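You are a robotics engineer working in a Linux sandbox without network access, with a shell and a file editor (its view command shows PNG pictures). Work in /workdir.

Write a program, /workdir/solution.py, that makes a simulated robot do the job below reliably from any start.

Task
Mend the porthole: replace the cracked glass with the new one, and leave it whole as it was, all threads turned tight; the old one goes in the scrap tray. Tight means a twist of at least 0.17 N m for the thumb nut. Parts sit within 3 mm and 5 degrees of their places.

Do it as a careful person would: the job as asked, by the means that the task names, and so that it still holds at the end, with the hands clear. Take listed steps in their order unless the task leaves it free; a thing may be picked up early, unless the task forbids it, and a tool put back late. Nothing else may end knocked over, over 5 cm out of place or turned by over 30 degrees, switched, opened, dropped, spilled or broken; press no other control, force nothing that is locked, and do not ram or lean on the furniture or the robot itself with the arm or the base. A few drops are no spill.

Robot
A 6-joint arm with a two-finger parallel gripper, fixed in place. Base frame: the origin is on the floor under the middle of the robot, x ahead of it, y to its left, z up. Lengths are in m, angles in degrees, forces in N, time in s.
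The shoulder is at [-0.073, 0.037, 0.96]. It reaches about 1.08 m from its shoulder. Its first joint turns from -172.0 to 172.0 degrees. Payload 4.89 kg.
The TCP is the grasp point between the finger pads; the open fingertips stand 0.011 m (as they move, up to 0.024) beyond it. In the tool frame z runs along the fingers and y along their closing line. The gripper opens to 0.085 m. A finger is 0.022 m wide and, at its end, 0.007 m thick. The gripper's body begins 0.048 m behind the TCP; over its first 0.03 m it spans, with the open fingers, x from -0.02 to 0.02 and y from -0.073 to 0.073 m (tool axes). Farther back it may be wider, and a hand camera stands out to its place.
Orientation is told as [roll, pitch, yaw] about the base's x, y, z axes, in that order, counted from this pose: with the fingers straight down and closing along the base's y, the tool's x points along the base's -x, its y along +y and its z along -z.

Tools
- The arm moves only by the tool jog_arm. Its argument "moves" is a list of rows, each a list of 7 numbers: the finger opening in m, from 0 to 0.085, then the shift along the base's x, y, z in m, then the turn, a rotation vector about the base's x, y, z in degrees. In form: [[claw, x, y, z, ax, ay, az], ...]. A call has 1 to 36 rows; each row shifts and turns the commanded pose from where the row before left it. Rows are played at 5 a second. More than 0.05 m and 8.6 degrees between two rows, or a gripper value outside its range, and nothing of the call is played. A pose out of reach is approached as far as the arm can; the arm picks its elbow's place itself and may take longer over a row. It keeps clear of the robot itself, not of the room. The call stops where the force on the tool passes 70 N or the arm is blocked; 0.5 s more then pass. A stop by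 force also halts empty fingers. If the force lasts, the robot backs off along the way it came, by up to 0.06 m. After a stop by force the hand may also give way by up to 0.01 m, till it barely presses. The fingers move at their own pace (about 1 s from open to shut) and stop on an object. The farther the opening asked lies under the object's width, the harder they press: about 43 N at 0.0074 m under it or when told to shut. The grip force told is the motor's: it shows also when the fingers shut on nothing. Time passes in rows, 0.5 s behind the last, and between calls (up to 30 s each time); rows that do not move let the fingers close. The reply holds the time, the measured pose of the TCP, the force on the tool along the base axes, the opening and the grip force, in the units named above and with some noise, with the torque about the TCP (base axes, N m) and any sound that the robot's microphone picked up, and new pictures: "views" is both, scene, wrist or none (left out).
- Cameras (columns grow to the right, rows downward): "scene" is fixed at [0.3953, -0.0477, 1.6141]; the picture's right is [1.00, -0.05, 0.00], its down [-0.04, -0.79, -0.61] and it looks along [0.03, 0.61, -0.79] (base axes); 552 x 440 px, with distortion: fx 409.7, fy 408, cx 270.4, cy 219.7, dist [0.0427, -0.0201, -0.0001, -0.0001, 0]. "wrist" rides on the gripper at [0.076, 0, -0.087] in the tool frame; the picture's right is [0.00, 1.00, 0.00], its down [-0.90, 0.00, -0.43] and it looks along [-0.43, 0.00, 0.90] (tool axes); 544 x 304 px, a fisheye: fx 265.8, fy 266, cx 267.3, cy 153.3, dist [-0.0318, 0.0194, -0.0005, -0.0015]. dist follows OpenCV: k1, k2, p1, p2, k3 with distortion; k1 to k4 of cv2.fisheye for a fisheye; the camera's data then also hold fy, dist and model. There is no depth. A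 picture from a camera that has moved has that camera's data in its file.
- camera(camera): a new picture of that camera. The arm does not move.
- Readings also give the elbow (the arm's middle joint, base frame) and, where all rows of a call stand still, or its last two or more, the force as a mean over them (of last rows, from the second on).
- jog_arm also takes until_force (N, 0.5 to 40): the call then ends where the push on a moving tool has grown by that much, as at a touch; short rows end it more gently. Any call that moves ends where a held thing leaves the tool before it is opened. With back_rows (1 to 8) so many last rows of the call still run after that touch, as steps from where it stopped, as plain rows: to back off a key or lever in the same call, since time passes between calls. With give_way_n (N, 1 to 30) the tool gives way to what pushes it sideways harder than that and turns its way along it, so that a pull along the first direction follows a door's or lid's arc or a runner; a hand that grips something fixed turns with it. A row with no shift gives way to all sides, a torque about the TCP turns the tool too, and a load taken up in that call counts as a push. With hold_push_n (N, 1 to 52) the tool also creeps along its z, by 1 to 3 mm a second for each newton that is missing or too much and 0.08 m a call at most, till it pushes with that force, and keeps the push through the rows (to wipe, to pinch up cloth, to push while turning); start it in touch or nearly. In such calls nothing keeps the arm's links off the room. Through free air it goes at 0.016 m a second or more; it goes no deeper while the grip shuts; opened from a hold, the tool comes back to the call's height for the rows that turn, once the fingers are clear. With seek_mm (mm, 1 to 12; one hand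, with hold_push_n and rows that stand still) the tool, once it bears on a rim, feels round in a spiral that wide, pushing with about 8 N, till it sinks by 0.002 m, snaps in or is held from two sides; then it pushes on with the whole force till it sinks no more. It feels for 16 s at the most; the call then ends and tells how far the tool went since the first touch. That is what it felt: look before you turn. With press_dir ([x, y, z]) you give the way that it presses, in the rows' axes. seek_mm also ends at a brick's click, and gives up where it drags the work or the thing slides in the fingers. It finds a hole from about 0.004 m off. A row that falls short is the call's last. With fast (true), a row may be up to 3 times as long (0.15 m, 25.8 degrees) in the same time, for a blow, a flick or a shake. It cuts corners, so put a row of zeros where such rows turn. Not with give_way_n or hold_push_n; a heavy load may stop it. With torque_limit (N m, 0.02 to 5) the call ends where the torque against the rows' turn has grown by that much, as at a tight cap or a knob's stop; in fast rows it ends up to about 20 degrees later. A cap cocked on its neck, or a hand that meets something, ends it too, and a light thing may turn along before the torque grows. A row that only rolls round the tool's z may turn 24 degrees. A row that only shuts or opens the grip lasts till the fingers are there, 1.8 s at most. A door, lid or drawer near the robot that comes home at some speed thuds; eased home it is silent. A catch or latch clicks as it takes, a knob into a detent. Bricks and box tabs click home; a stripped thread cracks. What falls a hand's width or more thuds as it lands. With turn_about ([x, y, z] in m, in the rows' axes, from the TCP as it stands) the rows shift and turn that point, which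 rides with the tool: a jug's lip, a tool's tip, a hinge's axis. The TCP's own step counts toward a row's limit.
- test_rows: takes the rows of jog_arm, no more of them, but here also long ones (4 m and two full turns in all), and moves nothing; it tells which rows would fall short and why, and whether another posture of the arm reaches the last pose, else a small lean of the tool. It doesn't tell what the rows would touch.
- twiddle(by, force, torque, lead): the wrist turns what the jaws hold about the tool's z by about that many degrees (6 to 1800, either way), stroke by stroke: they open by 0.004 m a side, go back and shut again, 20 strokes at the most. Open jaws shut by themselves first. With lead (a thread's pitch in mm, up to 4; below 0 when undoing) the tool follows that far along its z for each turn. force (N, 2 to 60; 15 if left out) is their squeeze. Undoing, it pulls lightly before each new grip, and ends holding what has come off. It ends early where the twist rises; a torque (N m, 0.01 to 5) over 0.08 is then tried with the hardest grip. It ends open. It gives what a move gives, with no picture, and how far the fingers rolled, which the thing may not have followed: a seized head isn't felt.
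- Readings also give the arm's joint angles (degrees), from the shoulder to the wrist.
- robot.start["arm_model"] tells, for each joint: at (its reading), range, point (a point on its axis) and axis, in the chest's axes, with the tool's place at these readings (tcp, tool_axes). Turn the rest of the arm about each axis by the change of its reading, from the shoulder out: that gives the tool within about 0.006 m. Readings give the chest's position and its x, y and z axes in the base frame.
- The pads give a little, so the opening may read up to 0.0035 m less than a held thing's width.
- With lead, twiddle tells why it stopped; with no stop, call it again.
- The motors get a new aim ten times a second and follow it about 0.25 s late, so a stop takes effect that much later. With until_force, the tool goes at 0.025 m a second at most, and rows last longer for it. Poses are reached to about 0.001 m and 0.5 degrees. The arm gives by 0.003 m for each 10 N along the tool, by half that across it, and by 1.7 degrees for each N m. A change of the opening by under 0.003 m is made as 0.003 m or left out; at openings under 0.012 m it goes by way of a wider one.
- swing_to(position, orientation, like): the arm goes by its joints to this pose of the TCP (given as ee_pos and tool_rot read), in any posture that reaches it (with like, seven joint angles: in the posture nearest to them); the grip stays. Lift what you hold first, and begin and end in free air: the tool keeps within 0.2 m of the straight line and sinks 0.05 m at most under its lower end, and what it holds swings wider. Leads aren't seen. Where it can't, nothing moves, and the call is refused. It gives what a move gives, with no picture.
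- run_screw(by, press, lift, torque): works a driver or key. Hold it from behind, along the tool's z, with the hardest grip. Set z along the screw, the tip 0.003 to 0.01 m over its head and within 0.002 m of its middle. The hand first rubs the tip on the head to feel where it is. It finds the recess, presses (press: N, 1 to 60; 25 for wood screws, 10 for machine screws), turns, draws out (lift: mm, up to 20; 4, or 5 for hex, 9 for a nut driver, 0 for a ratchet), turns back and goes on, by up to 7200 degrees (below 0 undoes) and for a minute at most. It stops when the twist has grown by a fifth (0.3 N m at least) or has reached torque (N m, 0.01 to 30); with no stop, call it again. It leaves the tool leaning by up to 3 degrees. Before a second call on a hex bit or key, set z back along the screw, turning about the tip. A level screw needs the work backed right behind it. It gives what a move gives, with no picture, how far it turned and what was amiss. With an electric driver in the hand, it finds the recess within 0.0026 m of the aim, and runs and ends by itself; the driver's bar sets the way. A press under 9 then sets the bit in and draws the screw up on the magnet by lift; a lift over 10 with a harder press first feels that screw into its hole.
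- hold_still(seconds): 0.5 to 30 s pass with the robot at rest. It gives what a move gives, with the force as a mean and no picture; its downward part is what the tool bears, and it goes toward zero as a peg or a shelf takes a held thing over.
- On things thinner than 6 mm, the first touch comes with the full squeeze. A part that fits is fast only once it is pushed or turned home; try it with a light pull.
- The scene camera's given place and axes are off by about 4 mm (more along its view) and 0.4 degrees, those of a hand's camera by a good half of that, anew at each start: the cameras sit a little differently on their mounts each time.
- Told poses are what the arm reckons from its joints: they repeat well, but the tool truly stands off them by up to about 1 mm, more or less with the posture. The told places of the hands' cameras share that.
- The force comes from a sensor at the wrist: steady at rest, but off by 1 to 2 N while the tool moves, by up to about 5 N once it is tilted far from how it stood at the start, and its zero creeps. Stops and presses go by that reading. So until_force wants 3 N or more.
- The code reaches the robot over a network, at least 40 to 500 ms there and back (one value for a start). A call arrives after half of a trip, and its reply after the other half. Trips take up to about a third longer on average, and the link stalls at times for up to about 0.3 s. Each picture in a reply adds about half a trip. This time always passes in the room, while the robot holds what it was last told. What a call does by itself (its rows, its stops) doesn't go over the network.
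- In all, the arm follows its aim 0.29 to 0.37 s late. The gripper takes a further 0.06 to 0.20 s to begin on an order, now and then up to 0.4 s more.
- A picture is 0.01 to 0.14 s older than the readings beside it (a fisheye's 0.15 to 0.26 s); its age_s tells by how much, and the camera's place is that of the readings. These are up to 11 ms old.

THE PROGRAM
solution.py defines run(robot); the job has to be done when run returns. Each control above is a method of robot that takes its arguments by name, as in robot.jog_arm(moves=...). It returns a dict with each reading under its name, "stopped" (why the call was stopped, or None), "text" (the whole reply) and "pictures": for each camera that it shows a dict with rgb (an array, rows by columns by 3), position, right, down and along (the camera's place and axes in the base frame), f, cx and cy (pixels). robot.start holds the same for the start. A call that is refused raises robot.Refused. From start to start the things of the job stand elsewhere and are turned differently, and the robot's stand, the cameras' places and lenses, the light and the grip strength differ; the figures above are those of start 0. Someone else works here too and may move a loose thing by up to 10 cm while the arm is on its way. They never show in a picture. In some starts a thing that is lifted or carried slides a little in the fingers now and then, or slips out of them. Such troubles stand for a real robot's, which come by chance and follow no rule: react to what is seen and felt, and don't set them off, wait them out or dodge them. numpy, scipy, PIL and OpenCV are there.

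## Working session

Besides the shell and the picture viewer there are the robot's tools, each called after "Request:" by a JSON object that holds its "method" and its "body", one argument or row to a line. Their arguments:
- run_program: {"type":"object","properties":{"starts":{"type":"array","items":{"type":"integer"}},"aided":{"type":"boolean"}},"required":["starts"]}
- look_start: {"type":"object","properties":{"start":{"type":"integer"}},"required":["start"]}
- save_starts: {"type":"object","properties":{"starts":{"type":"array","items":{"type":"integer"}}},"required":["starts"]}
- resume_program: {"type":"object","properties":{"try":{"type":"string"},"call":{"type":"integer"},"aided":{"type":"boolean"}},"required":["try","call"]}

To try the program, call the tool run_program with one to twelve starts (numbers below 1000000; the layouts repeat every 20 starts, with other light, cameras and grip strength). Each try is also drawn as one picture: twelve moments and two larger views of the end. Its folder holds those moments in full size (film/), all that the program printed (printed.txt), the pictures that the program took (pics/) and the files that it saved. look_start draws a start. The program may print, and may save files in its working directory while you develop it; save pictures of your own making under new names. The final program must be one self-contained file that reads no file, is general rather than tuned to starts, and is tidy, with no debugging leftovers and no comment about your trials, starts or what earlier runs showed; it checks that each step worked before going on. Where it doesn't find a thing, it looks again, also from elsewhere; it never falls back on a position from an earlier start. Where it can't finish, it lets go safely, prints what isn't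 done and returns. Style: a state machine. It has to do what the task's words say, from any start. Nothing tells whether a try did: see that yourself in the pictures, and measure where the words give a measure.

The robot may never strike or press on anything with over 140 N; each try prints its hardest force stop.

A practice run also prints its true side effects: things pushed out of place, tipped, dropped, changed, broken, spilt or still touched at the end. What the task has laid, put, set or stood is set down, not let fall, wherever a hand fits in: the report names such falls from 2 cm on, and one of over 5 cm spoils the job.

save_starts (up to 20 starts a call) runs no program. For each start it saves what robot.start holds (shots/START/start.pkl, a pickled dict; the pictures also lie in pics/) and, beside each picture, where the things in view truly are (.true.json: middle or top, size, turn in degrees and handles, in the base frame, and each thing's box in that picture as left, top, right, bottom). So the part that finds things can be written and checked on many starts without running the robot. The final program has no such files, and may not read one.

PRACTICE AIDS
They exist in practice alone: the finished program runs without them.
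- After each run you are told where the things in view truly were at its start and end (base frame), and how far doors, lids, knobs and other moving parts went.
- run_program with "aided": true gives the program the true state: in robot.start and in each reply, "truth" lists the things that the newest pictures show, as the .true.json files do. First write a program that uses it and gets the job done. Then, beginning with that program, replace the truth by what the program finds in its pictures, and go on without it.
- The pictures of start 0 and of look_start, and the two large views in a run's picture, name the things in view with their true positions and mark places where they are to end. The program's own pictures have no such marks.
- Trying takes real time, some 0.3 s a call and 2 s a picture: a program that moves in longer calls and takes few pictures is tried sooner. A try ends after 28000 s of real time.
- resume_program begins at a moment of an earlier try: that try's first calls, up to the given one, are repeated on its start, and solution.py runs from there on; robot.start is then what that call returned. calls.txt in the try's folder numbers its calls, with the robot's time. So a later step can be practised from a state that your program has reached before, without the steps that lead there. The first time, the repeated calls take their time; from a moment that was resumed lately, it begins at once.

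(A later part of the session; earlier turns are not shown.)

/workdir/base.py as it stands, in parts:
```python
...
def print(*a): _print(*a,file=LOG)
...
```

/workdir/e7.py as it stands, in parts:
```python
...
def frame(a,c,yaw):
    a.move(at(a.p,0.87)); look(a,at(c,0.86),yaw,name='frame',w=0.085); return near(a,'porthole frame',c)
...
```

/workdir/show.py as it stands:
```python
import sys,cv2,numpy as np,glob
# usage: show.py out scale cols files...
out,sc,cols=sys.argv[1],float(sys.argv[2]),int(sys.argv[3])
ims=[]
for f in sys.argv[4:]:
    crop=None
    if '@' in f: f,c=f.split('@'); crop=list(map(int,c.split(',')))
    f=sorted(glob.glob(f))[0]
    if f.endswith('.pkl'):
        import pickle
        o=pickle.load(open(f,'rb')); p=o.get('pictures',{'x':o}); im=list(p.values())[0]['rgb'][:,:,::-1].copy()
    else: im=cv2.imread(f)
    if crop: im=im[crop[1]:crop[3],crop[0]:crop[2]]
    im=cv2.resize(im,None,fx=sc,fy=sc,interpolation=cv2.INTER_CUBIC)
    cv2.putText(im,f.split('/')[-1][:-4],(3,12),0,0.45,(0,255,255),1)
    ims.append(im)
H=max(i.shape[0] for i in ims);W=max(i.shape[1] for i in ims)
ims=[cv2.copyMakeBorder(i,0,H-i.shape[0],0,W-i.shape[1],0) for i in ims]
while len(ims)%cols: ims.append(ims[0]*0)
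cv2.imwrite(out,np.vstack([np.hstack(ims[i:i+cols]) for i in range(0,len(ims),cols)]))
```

View /workdir/v/a.png

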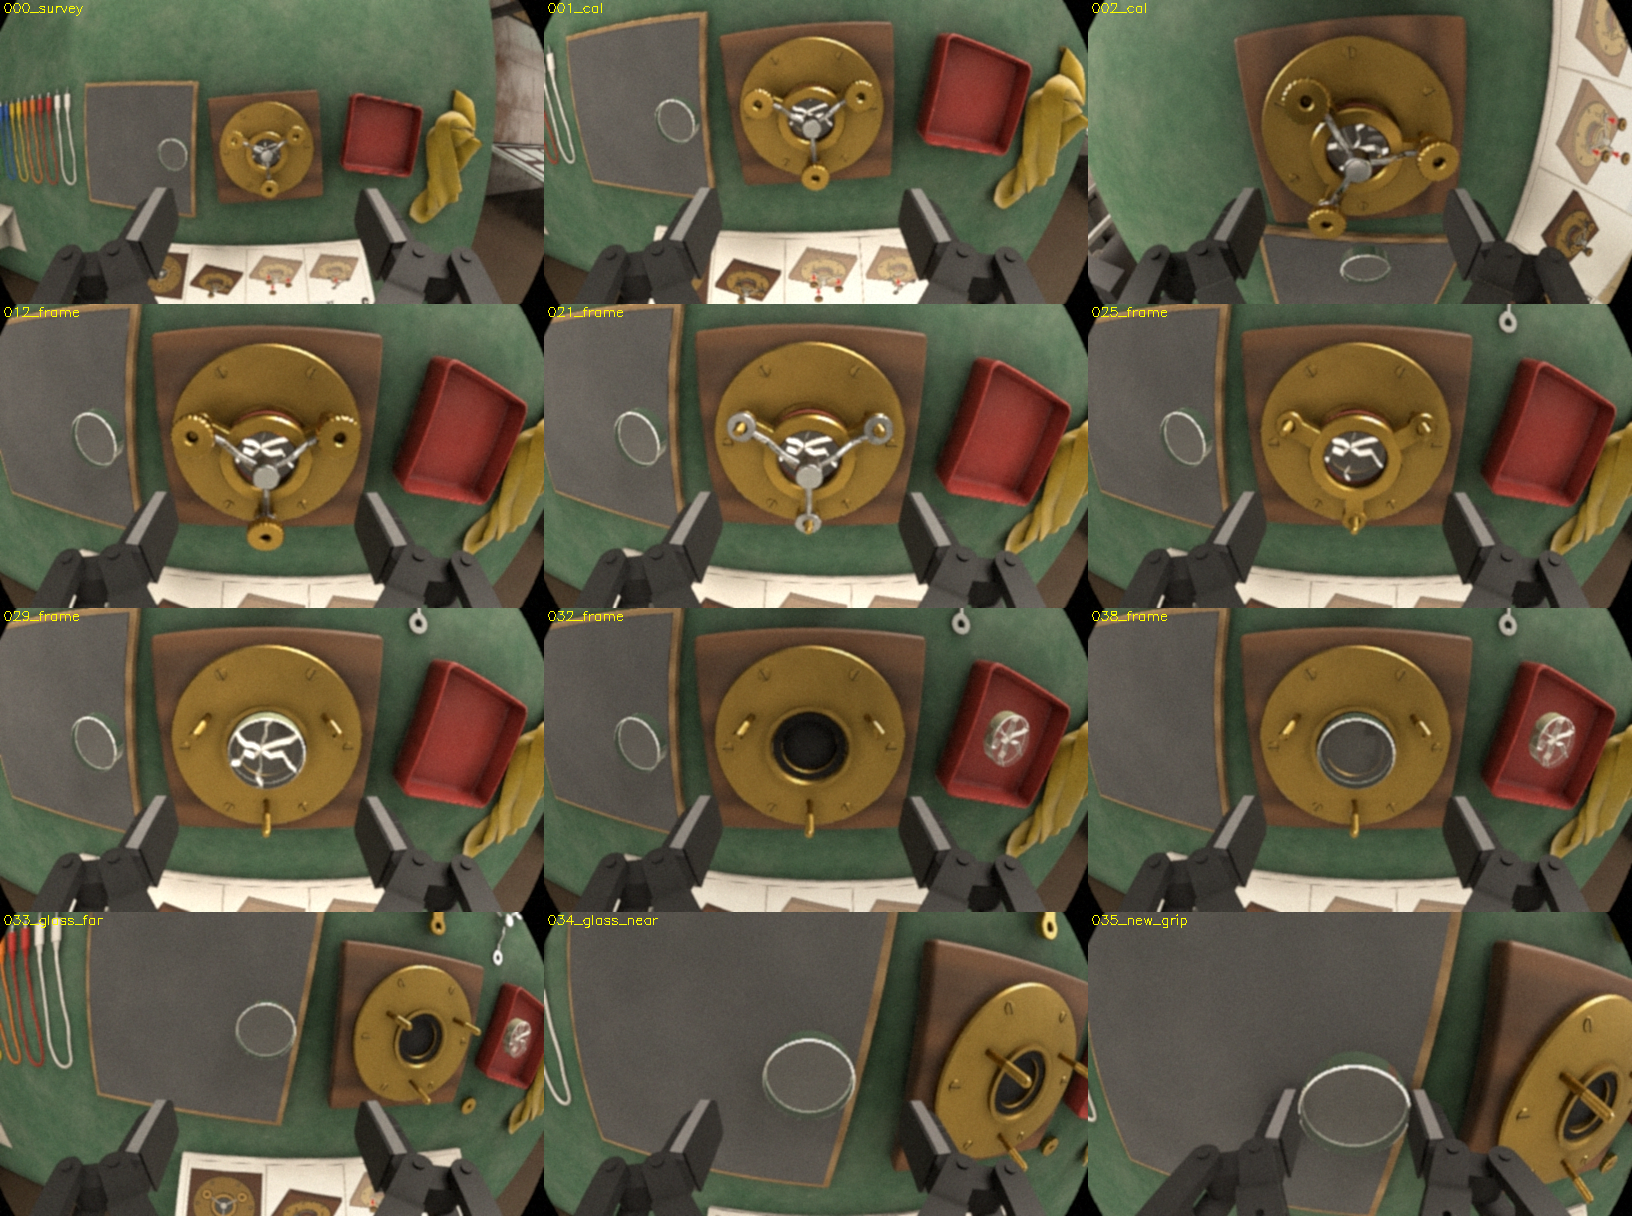

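View /workdir/v/b.png

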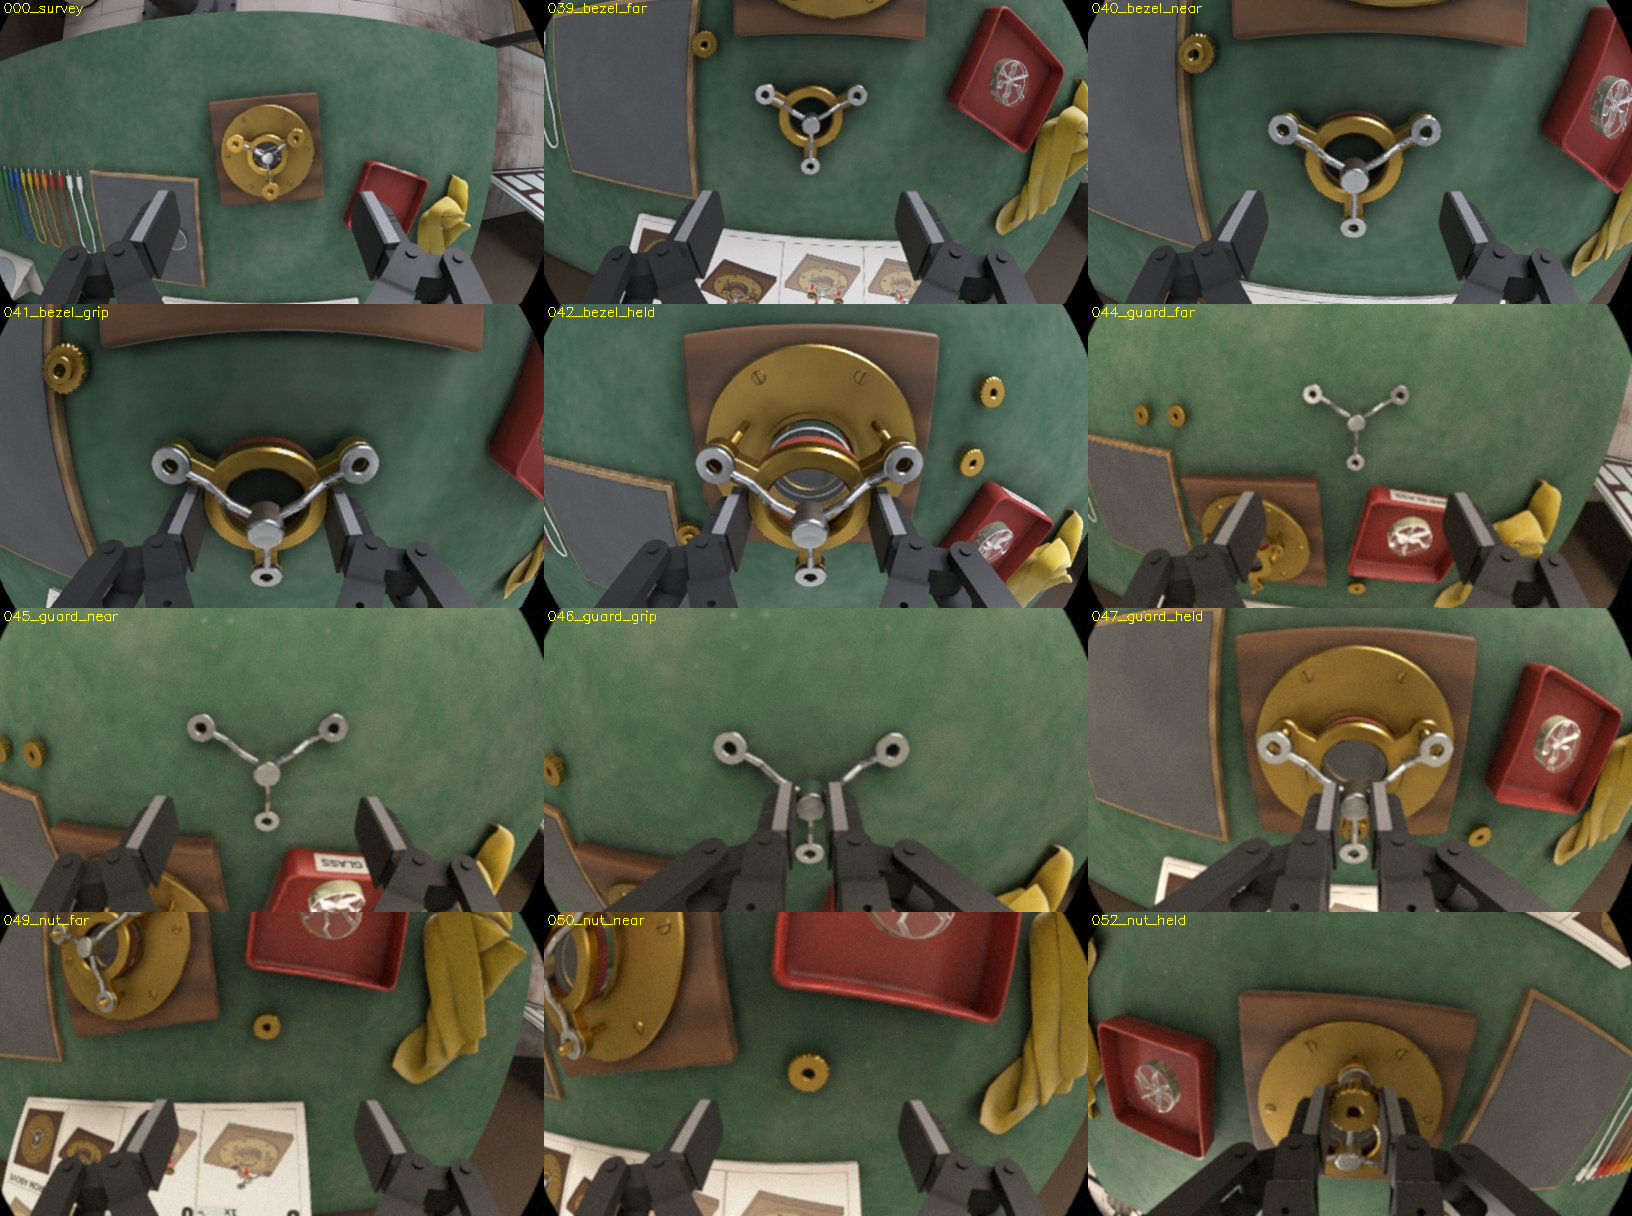

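```bash
cd /workdir && cat > inhand.py <<'E'
import pickle,glob,numpy as np
cp=np.array([0.076,0,-0.087])
for d in ['137','152','168','181']:
  print(d)
  for f in sorted(glob.glob(f'runs/008_start{d}/*_held.pkl')+glob.glob(f'runs/008_start{d}/*_grip.pkl')):
    o=pickle.load(open(f,'rb')); p=o['pictures']['wrist']
    y=p['right']; z=0.904*p['along']-0.427*p['down']; x=np.cross(y,z); R=np.c_[x,y,z]; tcp=p['position']-R@cp
    k=f.split('_')[-2]; nm={'nut':'thumb nut','guard':'porthole guard','bezel':'porthole bezel','old':'cracked glass','new':'glass'}[k]
    t=[t for t in o['truth'] if t['name']==nm]
    if not t: print('  ',f[-22:],'none'); continue
    t=min(t,key=lambda t:np.linalg.norm(t['centre']-tcp))
    print('  ',f.split('/')[-1][:-4],np.round(tcp[2],3),np.round(1000*R.T@(t['centre']-tcp),1),t['tilt'],round((t['yaw']+90-np.degrees(np.arctan2(-x[1],-x[0]))+180)%360-180))
E
python3 inhand.py; grep -n -B3 -A1 "left the tool" runs/008_start{168,181,137}/log.txt | cut -c1-200 | head -50
```

```text
137
   013_nut_held 0.863 [ 8.4 35.8 55.9] 0 -12
   014_nut_held 0.864 [99.7 28.8 56.2] 0 -12
   016_nut_held 0.867 [ 34.6 -31.9  59.3] 0 -17
   017_nut_held 0.866 [ 94.6 107.7  59.2] 0 -17
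   019_nut_held 0.87 [ 7.9 36.5 62.8] 0 -13
   020_nut_held 0.87 [105.9 -17.6  61.6] 0 -13
   022_guard_grip 0.833 [ 2.8 35.7 27.1] 0 0
   023_guard_held 0.87 [ 3.  35.5 63.9] 0 0
   024_guard_held 0.86 [-129.7  178.8   55.2] 0 0
   026_bezel_grip 0.832 [ 5.3 23.1 42. ] 0 0
   027_bezel_held 0.859 [-9. -5. 67.] 0 0
   028_bezel_held 0.859 [-161.6   31.2   70. ] 0 0
152
   013_nut_held 0.863 [ 3.   0.  26.8] 0 -27
   014_nut_held 0.863 [ 2.6  0.7 26. ] 0 -27
   016_nut_held 0.863 [ 2.8  0.4 26. ] 0 -31
   017_nut_held 0.863 [ 2.9  0.9 26.8] 0 -31
   019_nut_held 0.863 [ 2.7  0.4 26.7] 0 -34
   020_nut_held 0.863 [ 2.2  0.1 26.9] 0 -33
   022_guard_grip 0.833 [-11.5   0.4  27.3] 0 0
   023_guard_held 0.869 [-11.1   0.8  26.2] 0 0
   024_guard_held 0.86 [-11.5   0.2  26.7] 0 0
   026_bezel_grip 0.808 [-9.   0.3 16. ] 0 0
   027_bezel_held 0.86 [-9.   0.1 15.9] 0 0
   028_bezel_held 0.859 [-8.5  0.6 16.5] 0 0
   030_old_held 0.86 [ 1.4  0.9 21.3] 0 0
   031_old_held 0.86 [ 1.3  0.1 20.9] 0 0
   035_new_grip 0.779 [ 1.6  0.7 20.7] 0 38
   036_new_held 0.86 [ 1.5  0.8 20.2] 0 38
   037_new_held 0.806 [ 1.9  0.5 20.6] 0 38
   041_bezel_grip 0.769 [-9.   0.2 16.9] 0 0
   042_bezel_held 0.836 [-8.7  0.3 16.8] 0 0
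   046_guard_grip 0.777 [-10.6   0.8  26.8] 0 0
   047_guard_held 0.851 [-10.9   0.9  27. ] 0 0
   051_nut_grip 0.771 [ 1.6  1.  23.9] 1 -33
   052_nut_held 0.843 [-2.  -0.5 24.4] 1 -33
   058_nut_grip 0.769 [ 0.6  0.8 21.8] 0 -31
   059_nut_held 0.841 [-2.1 -0.9 21.8] 0 -31
   065_nut_grip 0.767 [ 1.2  0.8 19.9] 0 -41
   066_nut_held 0.839 [-1.1 -0.6 20.2] 0 -41
168
   013_nut_held 0.862 [-0.1 -1.1 26.3] 0 -12
   014_nut_held 0.863 [-0.4 -1.2 25.6] 0 -12
   016_nut_held 0.863 [ 0.3 -0.8 26.7] 0 -27
   017_nut_held 0.863 [ 0.3 -1.3 26.8] 0 -27
   019_nut_held 0.863 [-0.5 -1.1 25.7] 0 -7
   020_nut_held 0.863 [-0.2 -1.5 26. ] 0 -7
   022_guard_grip 0.832 [-11.2  -1.1  26.4] 0 -1
   023_guard_held 0.87 [-11.2  -1.3  25.9] 0 -1
   024_guard_held 0.86 [-10.3  -1.3  26. ] 0 -1
   026_bezel_grip 0.808 [-9.6 -1.8 15.8] 0 -1
   027_bezel_held 0.86 [-8.8 -0.4 68.1] 0 0
   028_bezel_held 0.86 [-169.4  -32.2   68.9] 0 0
181
   013_nut_held 0.863 [ 2.1 -1.1 25.7] 0 -24
   014_nut_held 0.863 [ 2.  -0.8 26.3] 0 -24
   016_nut_held 0.863 [ 1.1 -0.8 26.1] 0 -25
   017_nut_held 0.864 [ 1.2 -0.9 26.8] 0 -25
   019_nut_held 0.863 [ 2.6 -0.9 26.7] 0 -11
   020_nut_held 0.863 [ 35.8 -30.3 111.9] 160 57
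   022_guard_grip 0.833 [-10.5  -1.2  27.6] 0 -1
   023_guard_held 0.87 [-10.2  -1.   63.9] 0 -1
   024_guard_held 0.86 [-47.7 160.4  54.2] 0 -1
   026_bezel_grip 0.808 [-8.5 -0.7 16.3] 0 -1
   027_bezel_held 0.86 [-8.6 -0.1 16.9] 0 -1
   028_bezel_held 0.86 [-9.  -0.6 16.8] 0 -1
   030_old_held 0.86 [ 1.9 -0.6 21.5] 0 0
   031_old_held 0.86 [ 1.9 -0.4 21.1] 0 -1
   035_new_grip 0.779 [ 2.2 -1.  20.8] 0 -64
   036_new_held 0.86 [ 1.9 -0.2 20.4] 0 -64
   037_new_held 0.806 [ 2.  -0.3 21. ] 0 -64
   041_bezel_grip 0.769 [-8.3 -0.6 16.6] 0 0
   042_bezel_held 0.835 [-7.6 -0.6 16.3] 0 0
   046_guard_grip 0.792 [ -8.6  -0.6 -14.8] 0 0
   047_guard_held 0.851 [ -8.9  -1.2 -14.1] 0 0
   051_nut_grip 0.771 [ 1.6 -0.3 23.6] 0 -30
   052_nut_held 0.852 [-0.7  0.6 22.6] 1 -30
   058_nut_grip 0.768 [ 0.6 -0.7 21.2] 0 -25
   059_nut_held 0.845 [-1.9  0.6 20.5] 0 -25
   065_nut_grip 0.777 [-1.1  0.8 29.7] 180 43
   066_nut_held 0.843 [106.8 -60.1  75.1] 180 -7
runs/008_start168/log.txt-116-grip t=325.9 [0.7241, 0.415, 0.8082] [-0.1, 0.0, 11.2] F [-0.2, -0.3, 0.4] T [0.07, -0.03, 0.02] w 0.0601 37.4 q 22.2 10.9 
runs/008_start168/log.txt-117-     >> mean force: [-0.02, -0.21, 0.49]
runs/008_start168/log.txt-118-lift t=329.5 [0.7239, 0.4155, 0.8401] [-0.1, 0.0, 11.2] F [-0.4, 0.6, -2.0] T [-0.1, -0.06, -0.01] w 0.0601 37.7 q 22.2 11.0 
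runs/008_start168/log.txt:119:move t=330.9 [0.7237, 0.4151, 0.8601] [-0.1, 0.1, 11.2] F [-1.0, 0.7, -0.4] T [-0.1, -0.13, -0.01] w 0.0504 0.1 q 22.2 11.0 stopped in row 1: the held thing left the tool
runs/008_start168/log.txt-120-move t=333.5 [0.5597, 0.4151, 0.8602] [-0.1, 0.0, 11.2] F [0.3, 0.4, 0.3] T [-0.07, 0.04, 0.0] w 0.0504 0.0 q 27.8 16.6 
--
runs/008_start181/log.txt-88-pull t=257.5 [0.5108, 0.323, 0.8445] [0.1, -0.2, -171.0] F [0.2, -0.4, -1.0] T [0.07, 0.02, 0.0] w 0.0244 42.4 q 21.6 -167.4 
runs/008_start181/log.txt-89-move t=258.4 [0.5109, 0.3229, 0.8629] [0.1, -0.2, -171.0] F [0.1, -0.7, -0.9] T [0.11, 0.02, 0.0] w 0.0244 42.3 q 21.6 -167.4 
runs/008_start181/log.txt-90-roll t=260.9 [0.5108, 0.3229, 0.8628] [-0.2, -0.2, -8.2] F [0.2, -0.9, -0.9] T [0.15, 0.02, -0.01] w 0.0244 42.0 q 21.8 30.0 
runs/008_start181/log.txt:91:move t=262.9 [0.6686, 0.2854, 0.863] [-0.1, 0.0, -8.2] F [-0.4, -1.1, -0.8] T [0.15, -0.07, -0.01] w 0.0156 0.1 q 13.7 21.8 stopped in row 6: the held thing left the tool;
runs/008_start181/log.txt-92-move t=264.3 [0.6672, 0.2858, 0.7769] [-0.1, -0.1, -8.2] F [0.3, -0.5, -0.4] T [0.1, 0.06, -0.01] w 0.0156 0.1 q 13.7 21.9 
--
runs/008_start181/log.txt-101-move t=274.7 [0.5295, 0.3661, 0.8329] [0.0, 0.0, 6.1] F [-0.2, -0.9, 0.9] T [0.14, -0.03, -0.01] w 0.0304 0.0 q 25.0 18.9 
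runs/008_start181/log.txt-102-grip t=276.2 [0.5295, 0.3662, 0.8331] [0.0, -0.1, 6.1] F [-0.1, -0.6, 0.8] T [0.11, 0.01, -0.01] w 0.0156 43.6 q 25.0 18.9 
runs/008_start181/log.txt-103-     >> mean force: [-0.18, -0.85, 0.86]
runs/008_start181/log.txt:104:move t=278.6 [0.5294, 0.3658, 0.8479] [0.0, -0.1, 6.1] F [-0.2, -0.6, -0.5] T [0.1, -0.03, -0.02] w 0.0 27.2 q 25.0 18.9 stopped in row 6: the held thing left the tool; t
runs/008_start181/log.txt-105-move t=279.5 [0.5297, 0.3663, 0.87] [0.0, -0.1, 6.1] F [-0.2, -0.9, -0.4] T [0.14, 0.0, 0.0] w 0.0 31.9 q 24.9 18.9 
```

```bash
cd /workdir && python3 show.py v/a.png 3.5 3 runs/002_start0/002_top.pkl@190,60,345,215 runs/002_start0/004_side.pkl@190,60,345,215 runs/005_start0/007_laid.pkl@190,90,345,245 runs/006_start0/012_bezel_in.pkl@190,130,345,285 runs/008_start181/040_bezel_near.pkl@190,90,345,245 runs/008_start181/041_bezel_grip.pkl@10,0,165,155 runs/005_start0/013_guard_side.pkl@190,90,345,245 runs/005_start0/018_bezel_side.pkl@190,90,345,245  runs/008_start168/029_frame.pkl@190,60,345,215; python3 show.py v/b.png 1.0 3 runs/002_start0/000_hi.pkl runs/002_start0/001_lo.pkl runs/002_start0/002_top.pkl runs/002_start0/004_side.pkl runs/005_start0/013_guard_side.pkl runs/005_start0/018_bezel_side.pkl runs/005_start0/023_gasket_side.pkl runs/005_start0/021_laid.pkl runs/008_start168/029_frame.pkl
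```

```text
(no output)
```

View /workdir/v/a.png

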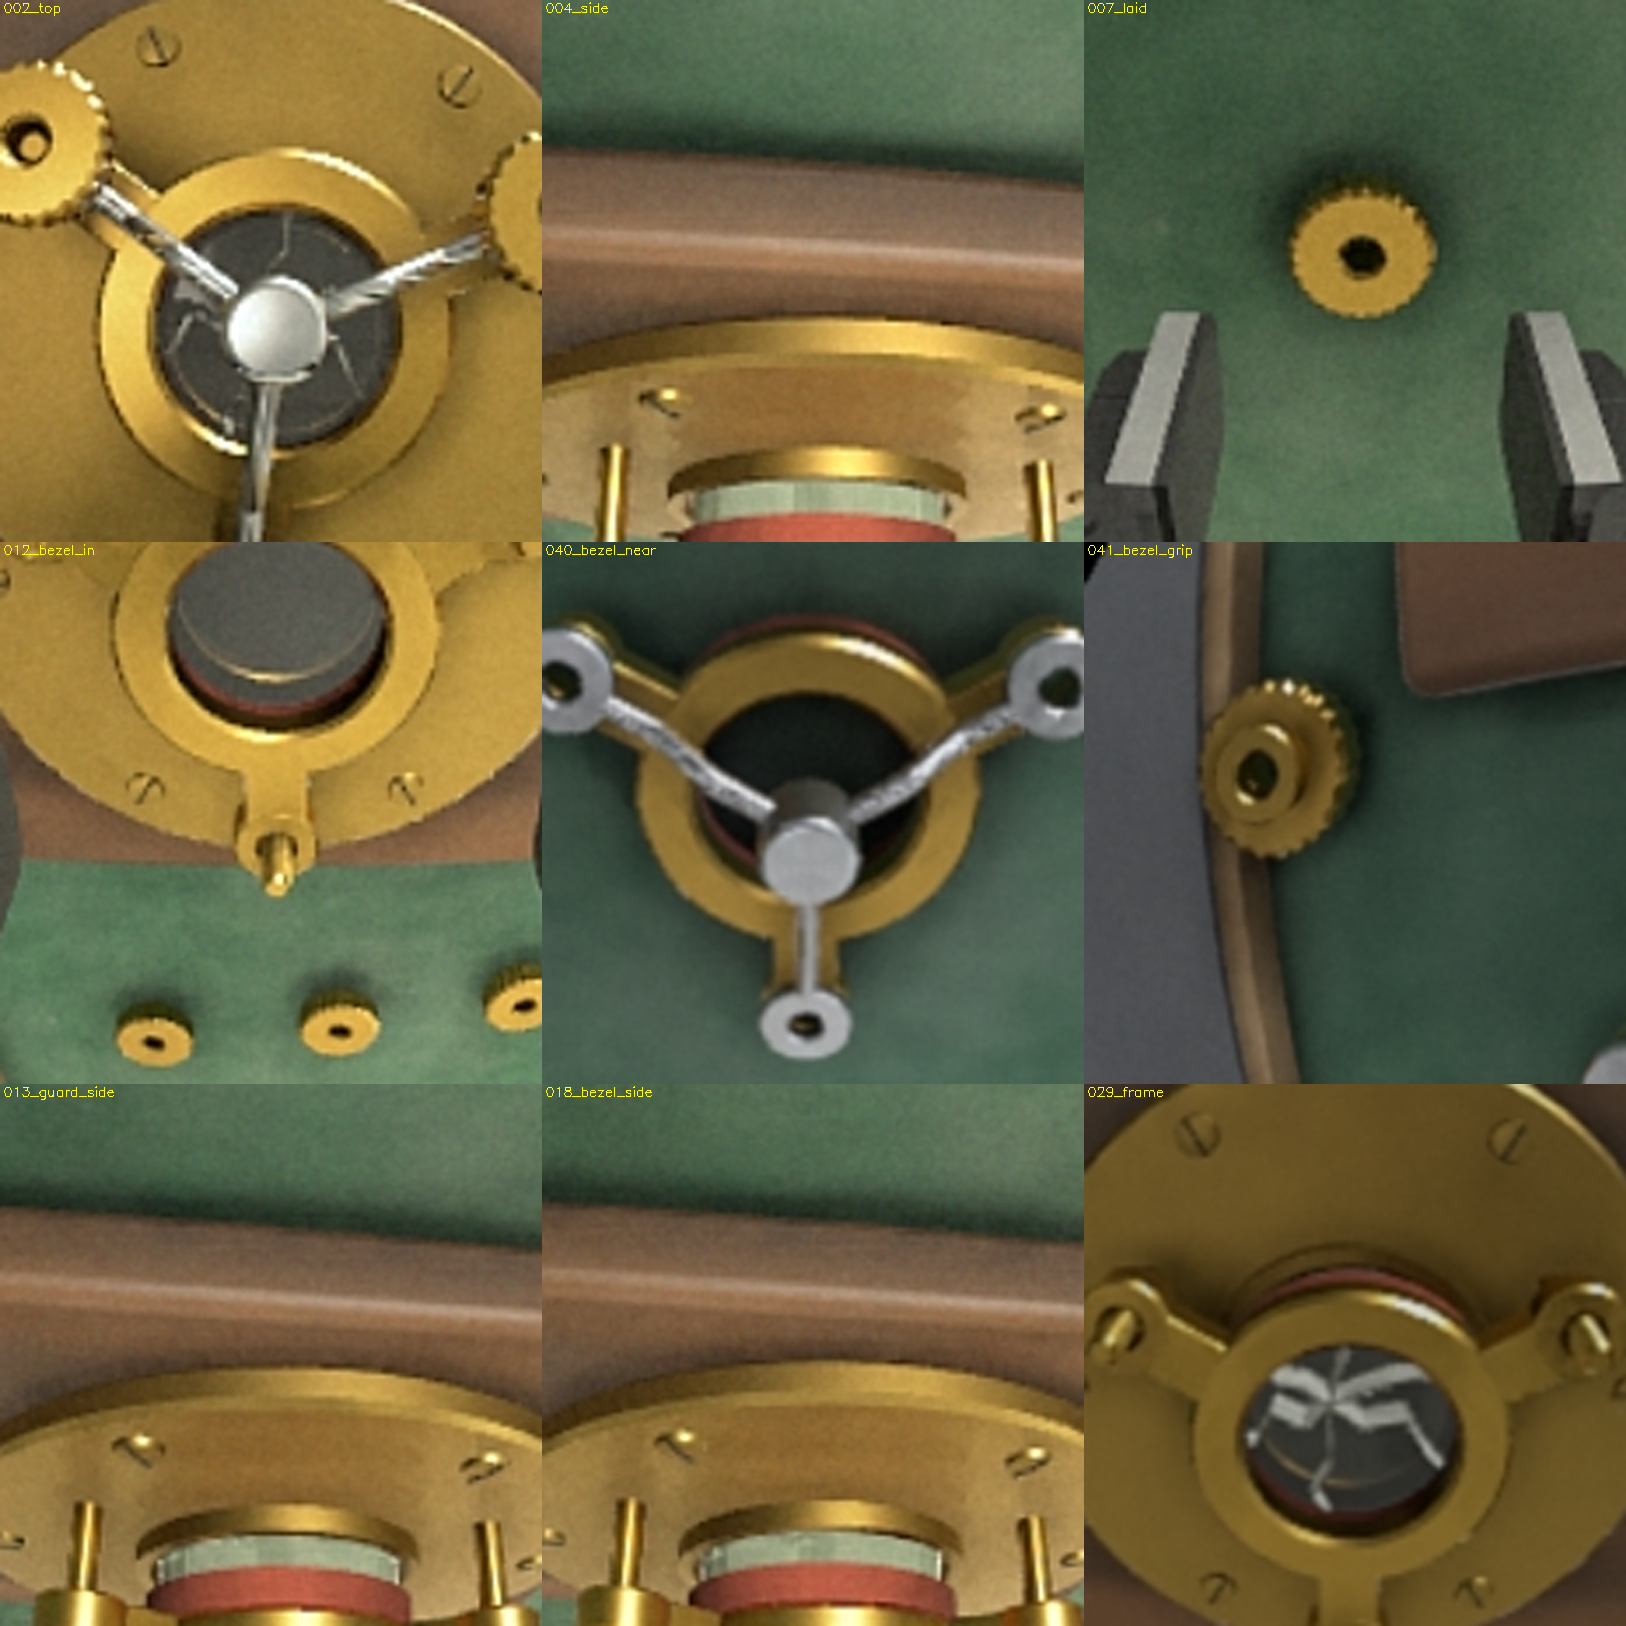

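View /workdir/v/b.png

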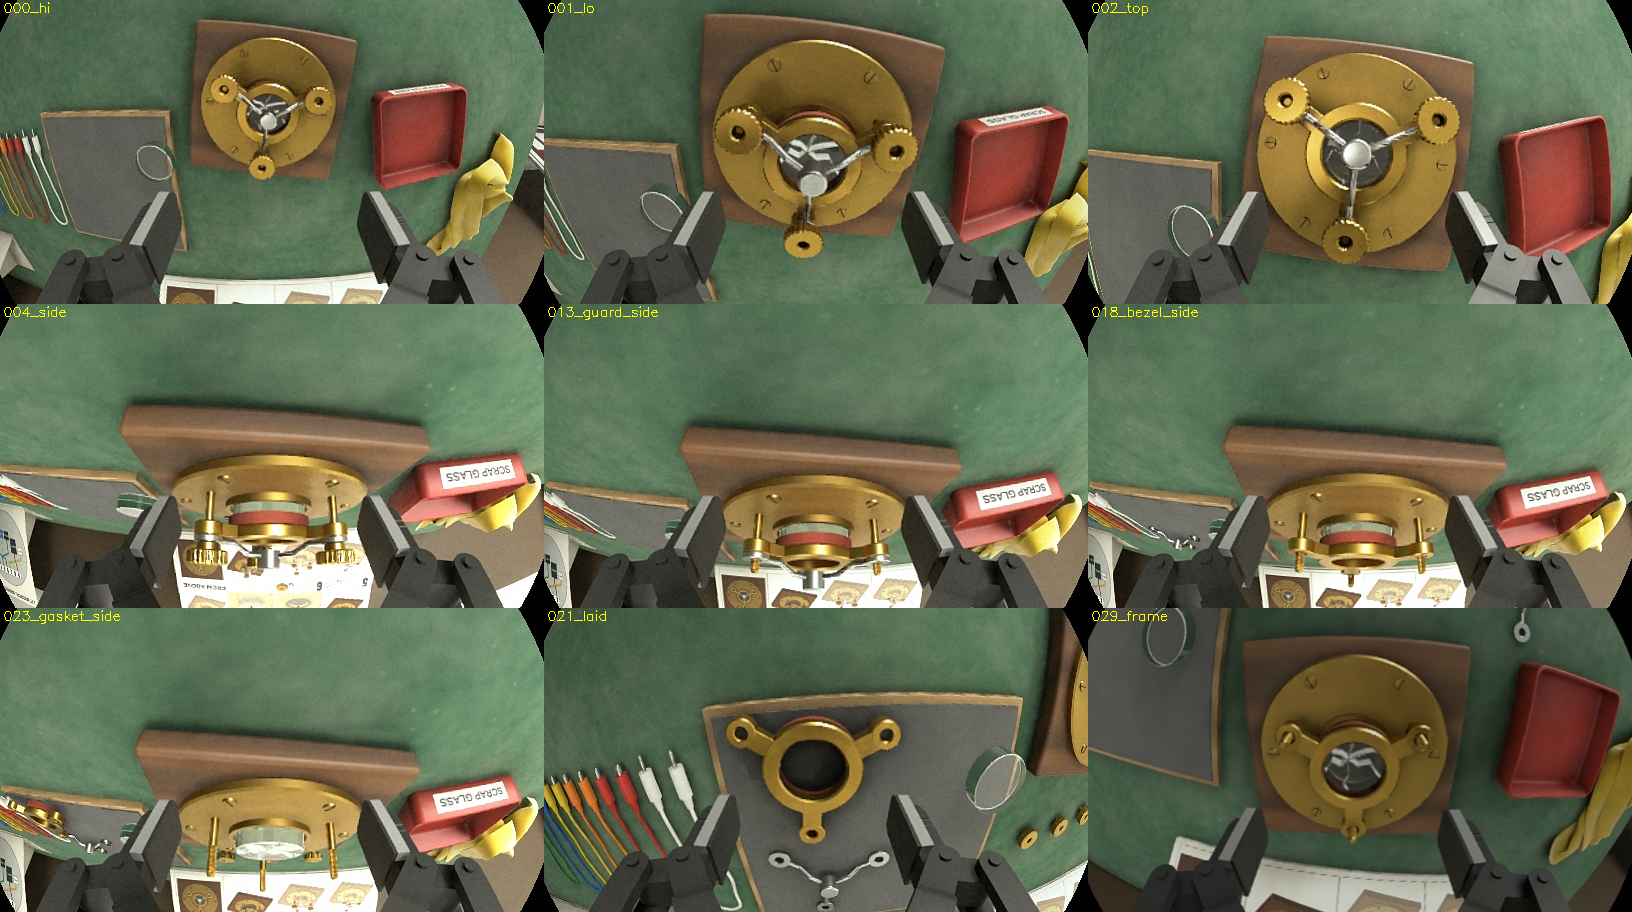

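```bash
cd /workdir && cat > cols.py <<'E'
import pickle,glob,numpy as np,cv2
def proj(p,P):
    R=np.array([p['right'],p['down'],p['along']]); q=(P-p['position'])@R.T
    r=np.hypot(q[:,0],q[:,1]); t=np.arctan2(r,q[:,2]); k=p['dist']; t2=t*t
    d=t*(1+t2*(k[0]+t2*(k[1]+t2*(k[2]+t2*k[3]))))/r
    return np.c_[p['cx']+p['f']*d*q[:,0],p['cy']+p['fy']*d*q[:,1]]
fs=sorted(glob.glob('runs/008*/001_cal.pkl'))+sorted(glob.glob('runs/005*/000_cal.pkl'))
for f in fs:
    o=pickle.load(open(f,'rb')); p=o['pictures']['wrist']; T={t['name']:t for t in o['truth']}
    c=np.array(T['porthole frame']['centre']); y=np.radians(T['porthole frame']['yaw']+90)
    Rz=np.array([[np.cos(y),-np.sin(y),0],[np.sin(y),np.cos(y),0],[0,0,1]])
    im=cv2.GaussianBlur(p['rgb'],(0,0),1.5).astype(float)
    def col(P):
        u=np.round(proj(p,np.array(P))).astype(int); ok=(u[:,0]>=0)&(u[:,0]<544)&(u[:,1]>=0)&(u[:,1]<304); u=u[ok]
        return np.median(im[u[:,1],u[:,0]],0) if len(u) else np.ones(3)
    L=lambda P:np.array(P)@Rz.T+[c[0],c[1],0]
    cs=dict(flange=col(L([[-.055,0,.768],[.03,.05,.768],[.03,-.05,.768]])),wood=col(L([[a,b,.762] for a in(-.07,.07) for b in (-.07,.07)])),
      table=col(L([[.13,a,.74] for a in(-.03,0,.03)])),tray=col([T['scrap']['top']]),board=col([T['porthole parts board']['centre']]) if 'porthole parts board' in T else np.ones(3),hub=col(L([[0,0,.816]])),
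      fing=np.median(im[280:300,60:110].reshape(-1,3),0))
    print(f[5:17].ljust(12),' '.join('%s %3d %5.2f %5.2f|'%(k[:2],v[1],np.log(v[0]/v[1]),np.log(v[1]/v[2])) for k,v in cs.items()),p['rgb'].shape[:2],round(p['f']))
E
python3 cols.py; python3 - <<'E'
import pickle,numpy as np
from scipy.spatial.transform import Rotation as Rot
for i in range(0,20,2):
    s=pickle.load(open(f'/workdir/shots/{i}/start.pkl','rb')); p=s['pictures']['wrist']; q=s['pictures']['scene']
    R=Rot.from_euler('xyz',s['tool_rot'],degrees=True).as_matrix()@np.diag([-1.,1,-1])
    print(i,s['ee_pos'],s['tool_rot'],np.round(R.T@(p['position']-s['ee_pos']),4),np.round(R.T@p['along'],3),p['rgb'].shape,round(p['f']),p['model'],'|',np.round(q['position'],2),np.round(q['along'],2),round(q['f']),q['model'])
E
```

```text
008_start110 fl 130  0.27  0.82| wo  90  0.34  0.34| ta 187  0.05  0.13| tr  72  0.91  0.15| bo 114  0.03  0.07| hu 161  0.04  0.10| fi  43  0.05  0.12| (304, 544) 266
008_start131 fl 106  0.21  0.73| wo  74  0.28  0.24| ta 110 -0.19  0.16| tr  54  0.89  0.08| bo 100 -0.02  0.00| hu 161 -0.01  0.02| fi  36 -0.03  0.03| (304, 544) 266
008_start137 fl  97  0.21  0.84| wo  68  0.29  0.35| ta  96 -0.23  0.27| tr  47  0.93  0.19| bo  88 -0.01  0.07| hu 140 -0.01  0.08| fi  36 -0.03  0.09| (304, 544) 266
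008_start152 fl 111  0.27  0.84| wo  76  0.36  0.36| ta  95 -0.26  0.32| tr  57  0.90  0.17| bo  96  0.04  0.10| hu 157  0.04  0.11| fi  37  0.08  0.11| (304, 544) 266
008_start168 fl  96  0.22  0.80| wo  67  0.28  0.31| ta  84 -0.32  0.29| tr  47  0.90  0.19| bo  85 -0.01  0.05| hu 137 -0.01  0.07| fi  37  0.00  0.06| (304, 544) 266
008_start181 fl 103  0.21  0.70| wo  71  0.28  0.21| ta  92 -0.26  0.17| tr  49  0.92  0.06| bo  82 -0.02 -0.04| hu 151 -0.01 -0.03| fi  32 -0.03 -0.03| (304, 544) 266
008_start22/ fl 101  0.24  0.83| wo  72  0.31  0.38| ta 103 -0.19  0.27| tr  47  0.99  0.24| bo  90  0.02  0.07| hu 155  0.01  0.08| fi  36  0.00  0.09| (304, 544) 266
008_start43/ fl 120  0.24  0.80| wo  85  0.30  0.35| ta 196  0.05  0.14| tr  73  0.78  0.09| bo  97  0.00  0.04| hu 192  0.01  0.08| fi  41  0.02  0.08| (304, 544) 266
008_start65/ fl 119  0.20  0.72| wo  75  0.28  0.27| ta 106 -0.24  0.21| tr  61  0.79  0.09| bo  90  0.00  0.00| hu 159 -0.01  0.02| fi  30 -0.03  0.03| (304, 544) 266
008_start87/ fl 126  0.22  0.79| wo  89  0.28  0.31| ta 116 -0.25  0.25| tr  61  0.97  0.18| bo 104 -0.01  0.06| hu 178  0.01  0.07| fi  39  0.03  0.05| (304, 544) 266
005_start0/0 fl 121  0.22  0.83| wo 101  0.28  0.32| ta 126 -0.25  0.29| tr   1  0.00  0.00| bo 112  0.01  0.07| hu 141 -0.01  0.09| fi  31  0.03  0.14| (304, 544) 266
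005_start13/ fl 131  0.16  0.66| wo 104  0.20  0.19| ta 128 -0.36  0.16| tr   1  0.00  0.00| bo 117 -0.07 -0.05| hu 156 -0.07 -0.04| fi  31 -0.10 -0.03| (304, 544) 266
005_start6/0 fl 126  0.26  0.74| wo  81  0.31  0.28| ta 120 -0.17  0.20| tr   1  0.00  0.00| bo  37  0.05  0.18| hu 169  0.03  0.03| fi  18  0.00  0.12| (304, 544) 266
005_start9/0 fl  70  0.31  0.99| wo  68  0.43  0.48| ta  73 -0.16  0.32| tr   1  0.00  0.00| bo  40  0.07  0.13| hu  95  0.08  0.11| fi  26  0.11  0.17| (304, 544) 266
0 [0.0459, 0.4484, 1.0818] [0.1, 0.0, 0.0] [ 0.0764  0.0013 -0.0866] [-0.43   0.     0.903] (304, 544, 3) 266 fisheye | [ 0.4  -0.05  1.61] [ 0.03  0.61 -0.79] 410 radial
2 [0.2495, 0.568, 1.0816] [0.0, 0.0, 0.0] [ 0.0771 -0.0001 -0.0865] [-0.43   0.001  0.903] (304, 544, 3) 266 fisheye | [0.19 1.05 1.39] [ 0.46 -0.66 -0.6 ] 598 radial
4 [0.2852, 0.477, 1.0602] [0.0, 0.0, 0.0] [ 0.0766 -0.0002 -0.0866] [-0.43   0.002  0.903] (304, 544, 3) 266 fisheye | [0.02 1.33 1.69] [ 0.43 -0.62 -0.65] 598 radial
6 [0.6008, 0.1873, 0.9913] [0.0, 0.0, 0.0] [ 0.0752  0.0011 -0.0866] [-0.43   0.     0.903] (304, 544, 3) 266 fisheye | [0.11 1.32 1.54] [ 0.38 -0.73 -0.57] 598 radial
8 [0.5413, 0.145, 1.0566] [0.1, 0.0, 0.0] [ 0.0743  0.0006 -0.0861] [-0.429  0.002  0.903] (304, 544, 3) 266 fisheye | [0.23 0.96 1.81] [ 0.37 -0.47 -0.8 ] 598 radial
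10 [0.2333, 0.5355, 1.0751] [0.0, 0.0, 0.0] [ 0.0756 -0.0012 -0.0864] [-0.431 -0.     0.902] (304, 544, 3) 266 fisheye | [-0.13  1.1   1.73] [ 0.56 -0.5  -0.66] 598 radial
12 [0.3698, 0.3944, 1.0368] [0.0, 0.0, 0.0] [ 0.0765 -0.0007 -0.0868] [-0.431  0.     0.902] (304, 544, 3) 266 fisheye | [0.21 1.   1.36] [ 0.45 -0.68 -0.58] 598 radial
14 [0.2593, 0.4895, 1.0728] [0.0, 0.0, 0.0] [ 0.0765  0.0006 -0.0866] [-0.43  -0.002  0.903] (304, 544, 3) 266 fisheye | [ 0.37 -0.06  1.46] [ 0.28  0.71 -0.64] 575 radial
16 [0.5002, 0.2445, 1.0249] [0.0, -0.1, 0.0] [ 0.0768 -0.0006 -0.0864] [-0.43  -0.001  0.903] (304, 544, 3) 266 fisheye | [0.19 0.96 1.38] [ 0.42 -0.69 -0.59] 598 radial
18 [0.3998, 0.2751, 1.0723] [0.1, 0.0, 0.1] [ 0.0751  0.0007 -0.0854] [-0.43  -0.002  0.903] (304, 544, 3) 266 fisheye | [0.15 0.81 1.47] [ 0.53 -0.49 -0.69] 598 radial
```

```bash
mkdir -p /workdir/src && cd /workdir && cat > src/a_vision.py <<'E'
"""Mend the porthole: strip it, scrap the cracked glass, fit the new one, rebuild and tighten it."""
import cv2
import numpy as np
from scipy.spatial.transform import Rotation

# ---------------------------------------------------------------------------------------------
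# Poses are 4 x 4 matrices in the base frame. Lengths are in m and angles in degrees.
# ---------------------------------------------------------------------------------------------
UP = np.array([0.0, 0.0, 1.0])


def pose(place=(0, 0, 0), yaw=0.0, pitch=0.0, roll=0.0):
    matrix = np.eye(4)
    matrix[:3, :3] = Rotation.from_euler("xyz", [roll, pitch, yaw], degrees=True).as_matrix()
    matrix[:3, 3] = place
    return matrix


def nudged(matrix, step):
    """The pose shifted by step[:3] and turned about its own origin by the vector step[3:] (rad)."""
    result = matrix.copy()
    result[:3, 3] += step[:3]
    result[:3, :3] = Rotation.from_rotvec(step[3:]).as_matrix() @ matrix[:3, :3]
    return result


def apply(matrix, points):
    return np.asarray(points, float) @ matrix[:3, :3].T + matrix[:3, 3]


def yaw_of(matrix):
    return np.degrees(np.arctan2(matrix[1, 0] - matrix[0, 1], matrix[0, 0] + matrix[1, 1]))


def tilt_of(matrix):
    return np.degrees(np.arccos(np.clip(matrix[2, 2], -1, 1)))


def wrap(angle, period=360.0):
    return (angle + period / 2) % period - period / 2


def apart(first, second):
    """Level distance between the origins of two poses."""
    return np.linalg.norm(first[:2, 3] - second[:2, 3])


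def polar(radius, angle, z=0.0):
    return np.array([radius * np.cos(np.radians(angle)), radius * np.sin(np.radians(angle)), z])


def finger_reach(opening):
    """How far the fingertips stand beyond the TCP."""
    return np.sqrt(0.0575 ** 2 - (opening / 2 - 0.0055) ** 2) - 0.033


# ---------------------------------------------------------------------------------------------
# Pictures
# ---------------------------------------------------------------------------------------------
EDGE, HOLE, RIDGE, BRASS, GREY, RED, WOOD, GREEN = range(8)
HUES = {  # log(R / G) and log(G / B), with their spreads
    BRASS: (0.25, 0.92, 0.17, 0.30),
    GREY: (0.0, 0.06, 0.12, 0.16),
    RED: (0.90, 0.17, 0.32, 0.25),
    WOOD: (0.33, 0.32, 0.16, 0.18),
    GREEN: (-0.33, 0.24, 0.19, 0.20),
}
EDGE_LEVEL = 0.06
RIDGE_LEVEL = 0.04


def blur(image, sigma):
    return cv2.GaussianBlur(image, (0, 0), sigma)


def slope(image, dx, dy):
    return cv2.Sobel(image, cv2.CV_32F, dx, dy, ksize=3, scale=0.125 * (dx + dy) * (2 - dx * dy) / (3 - dx - dy) * (2 if dx + dy == 1 else 1) / (1 + (dx + dy == 1)) )


def sample(image, pixels):
    """Interpolated values of an image at an array of pixel positions."""
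    grid = pixels.astype(np.float32).reshape(len(pixels), -1, 2)
    values = cv2.remap(image, grid, None, cv2.INTER_LINEAR, borderMode=cv2.BORDER_CONSTANT)
    return values.reshape(pixels.shape[:-1] + image.shape[2:])
E
echo
```

```text
(no output)
```

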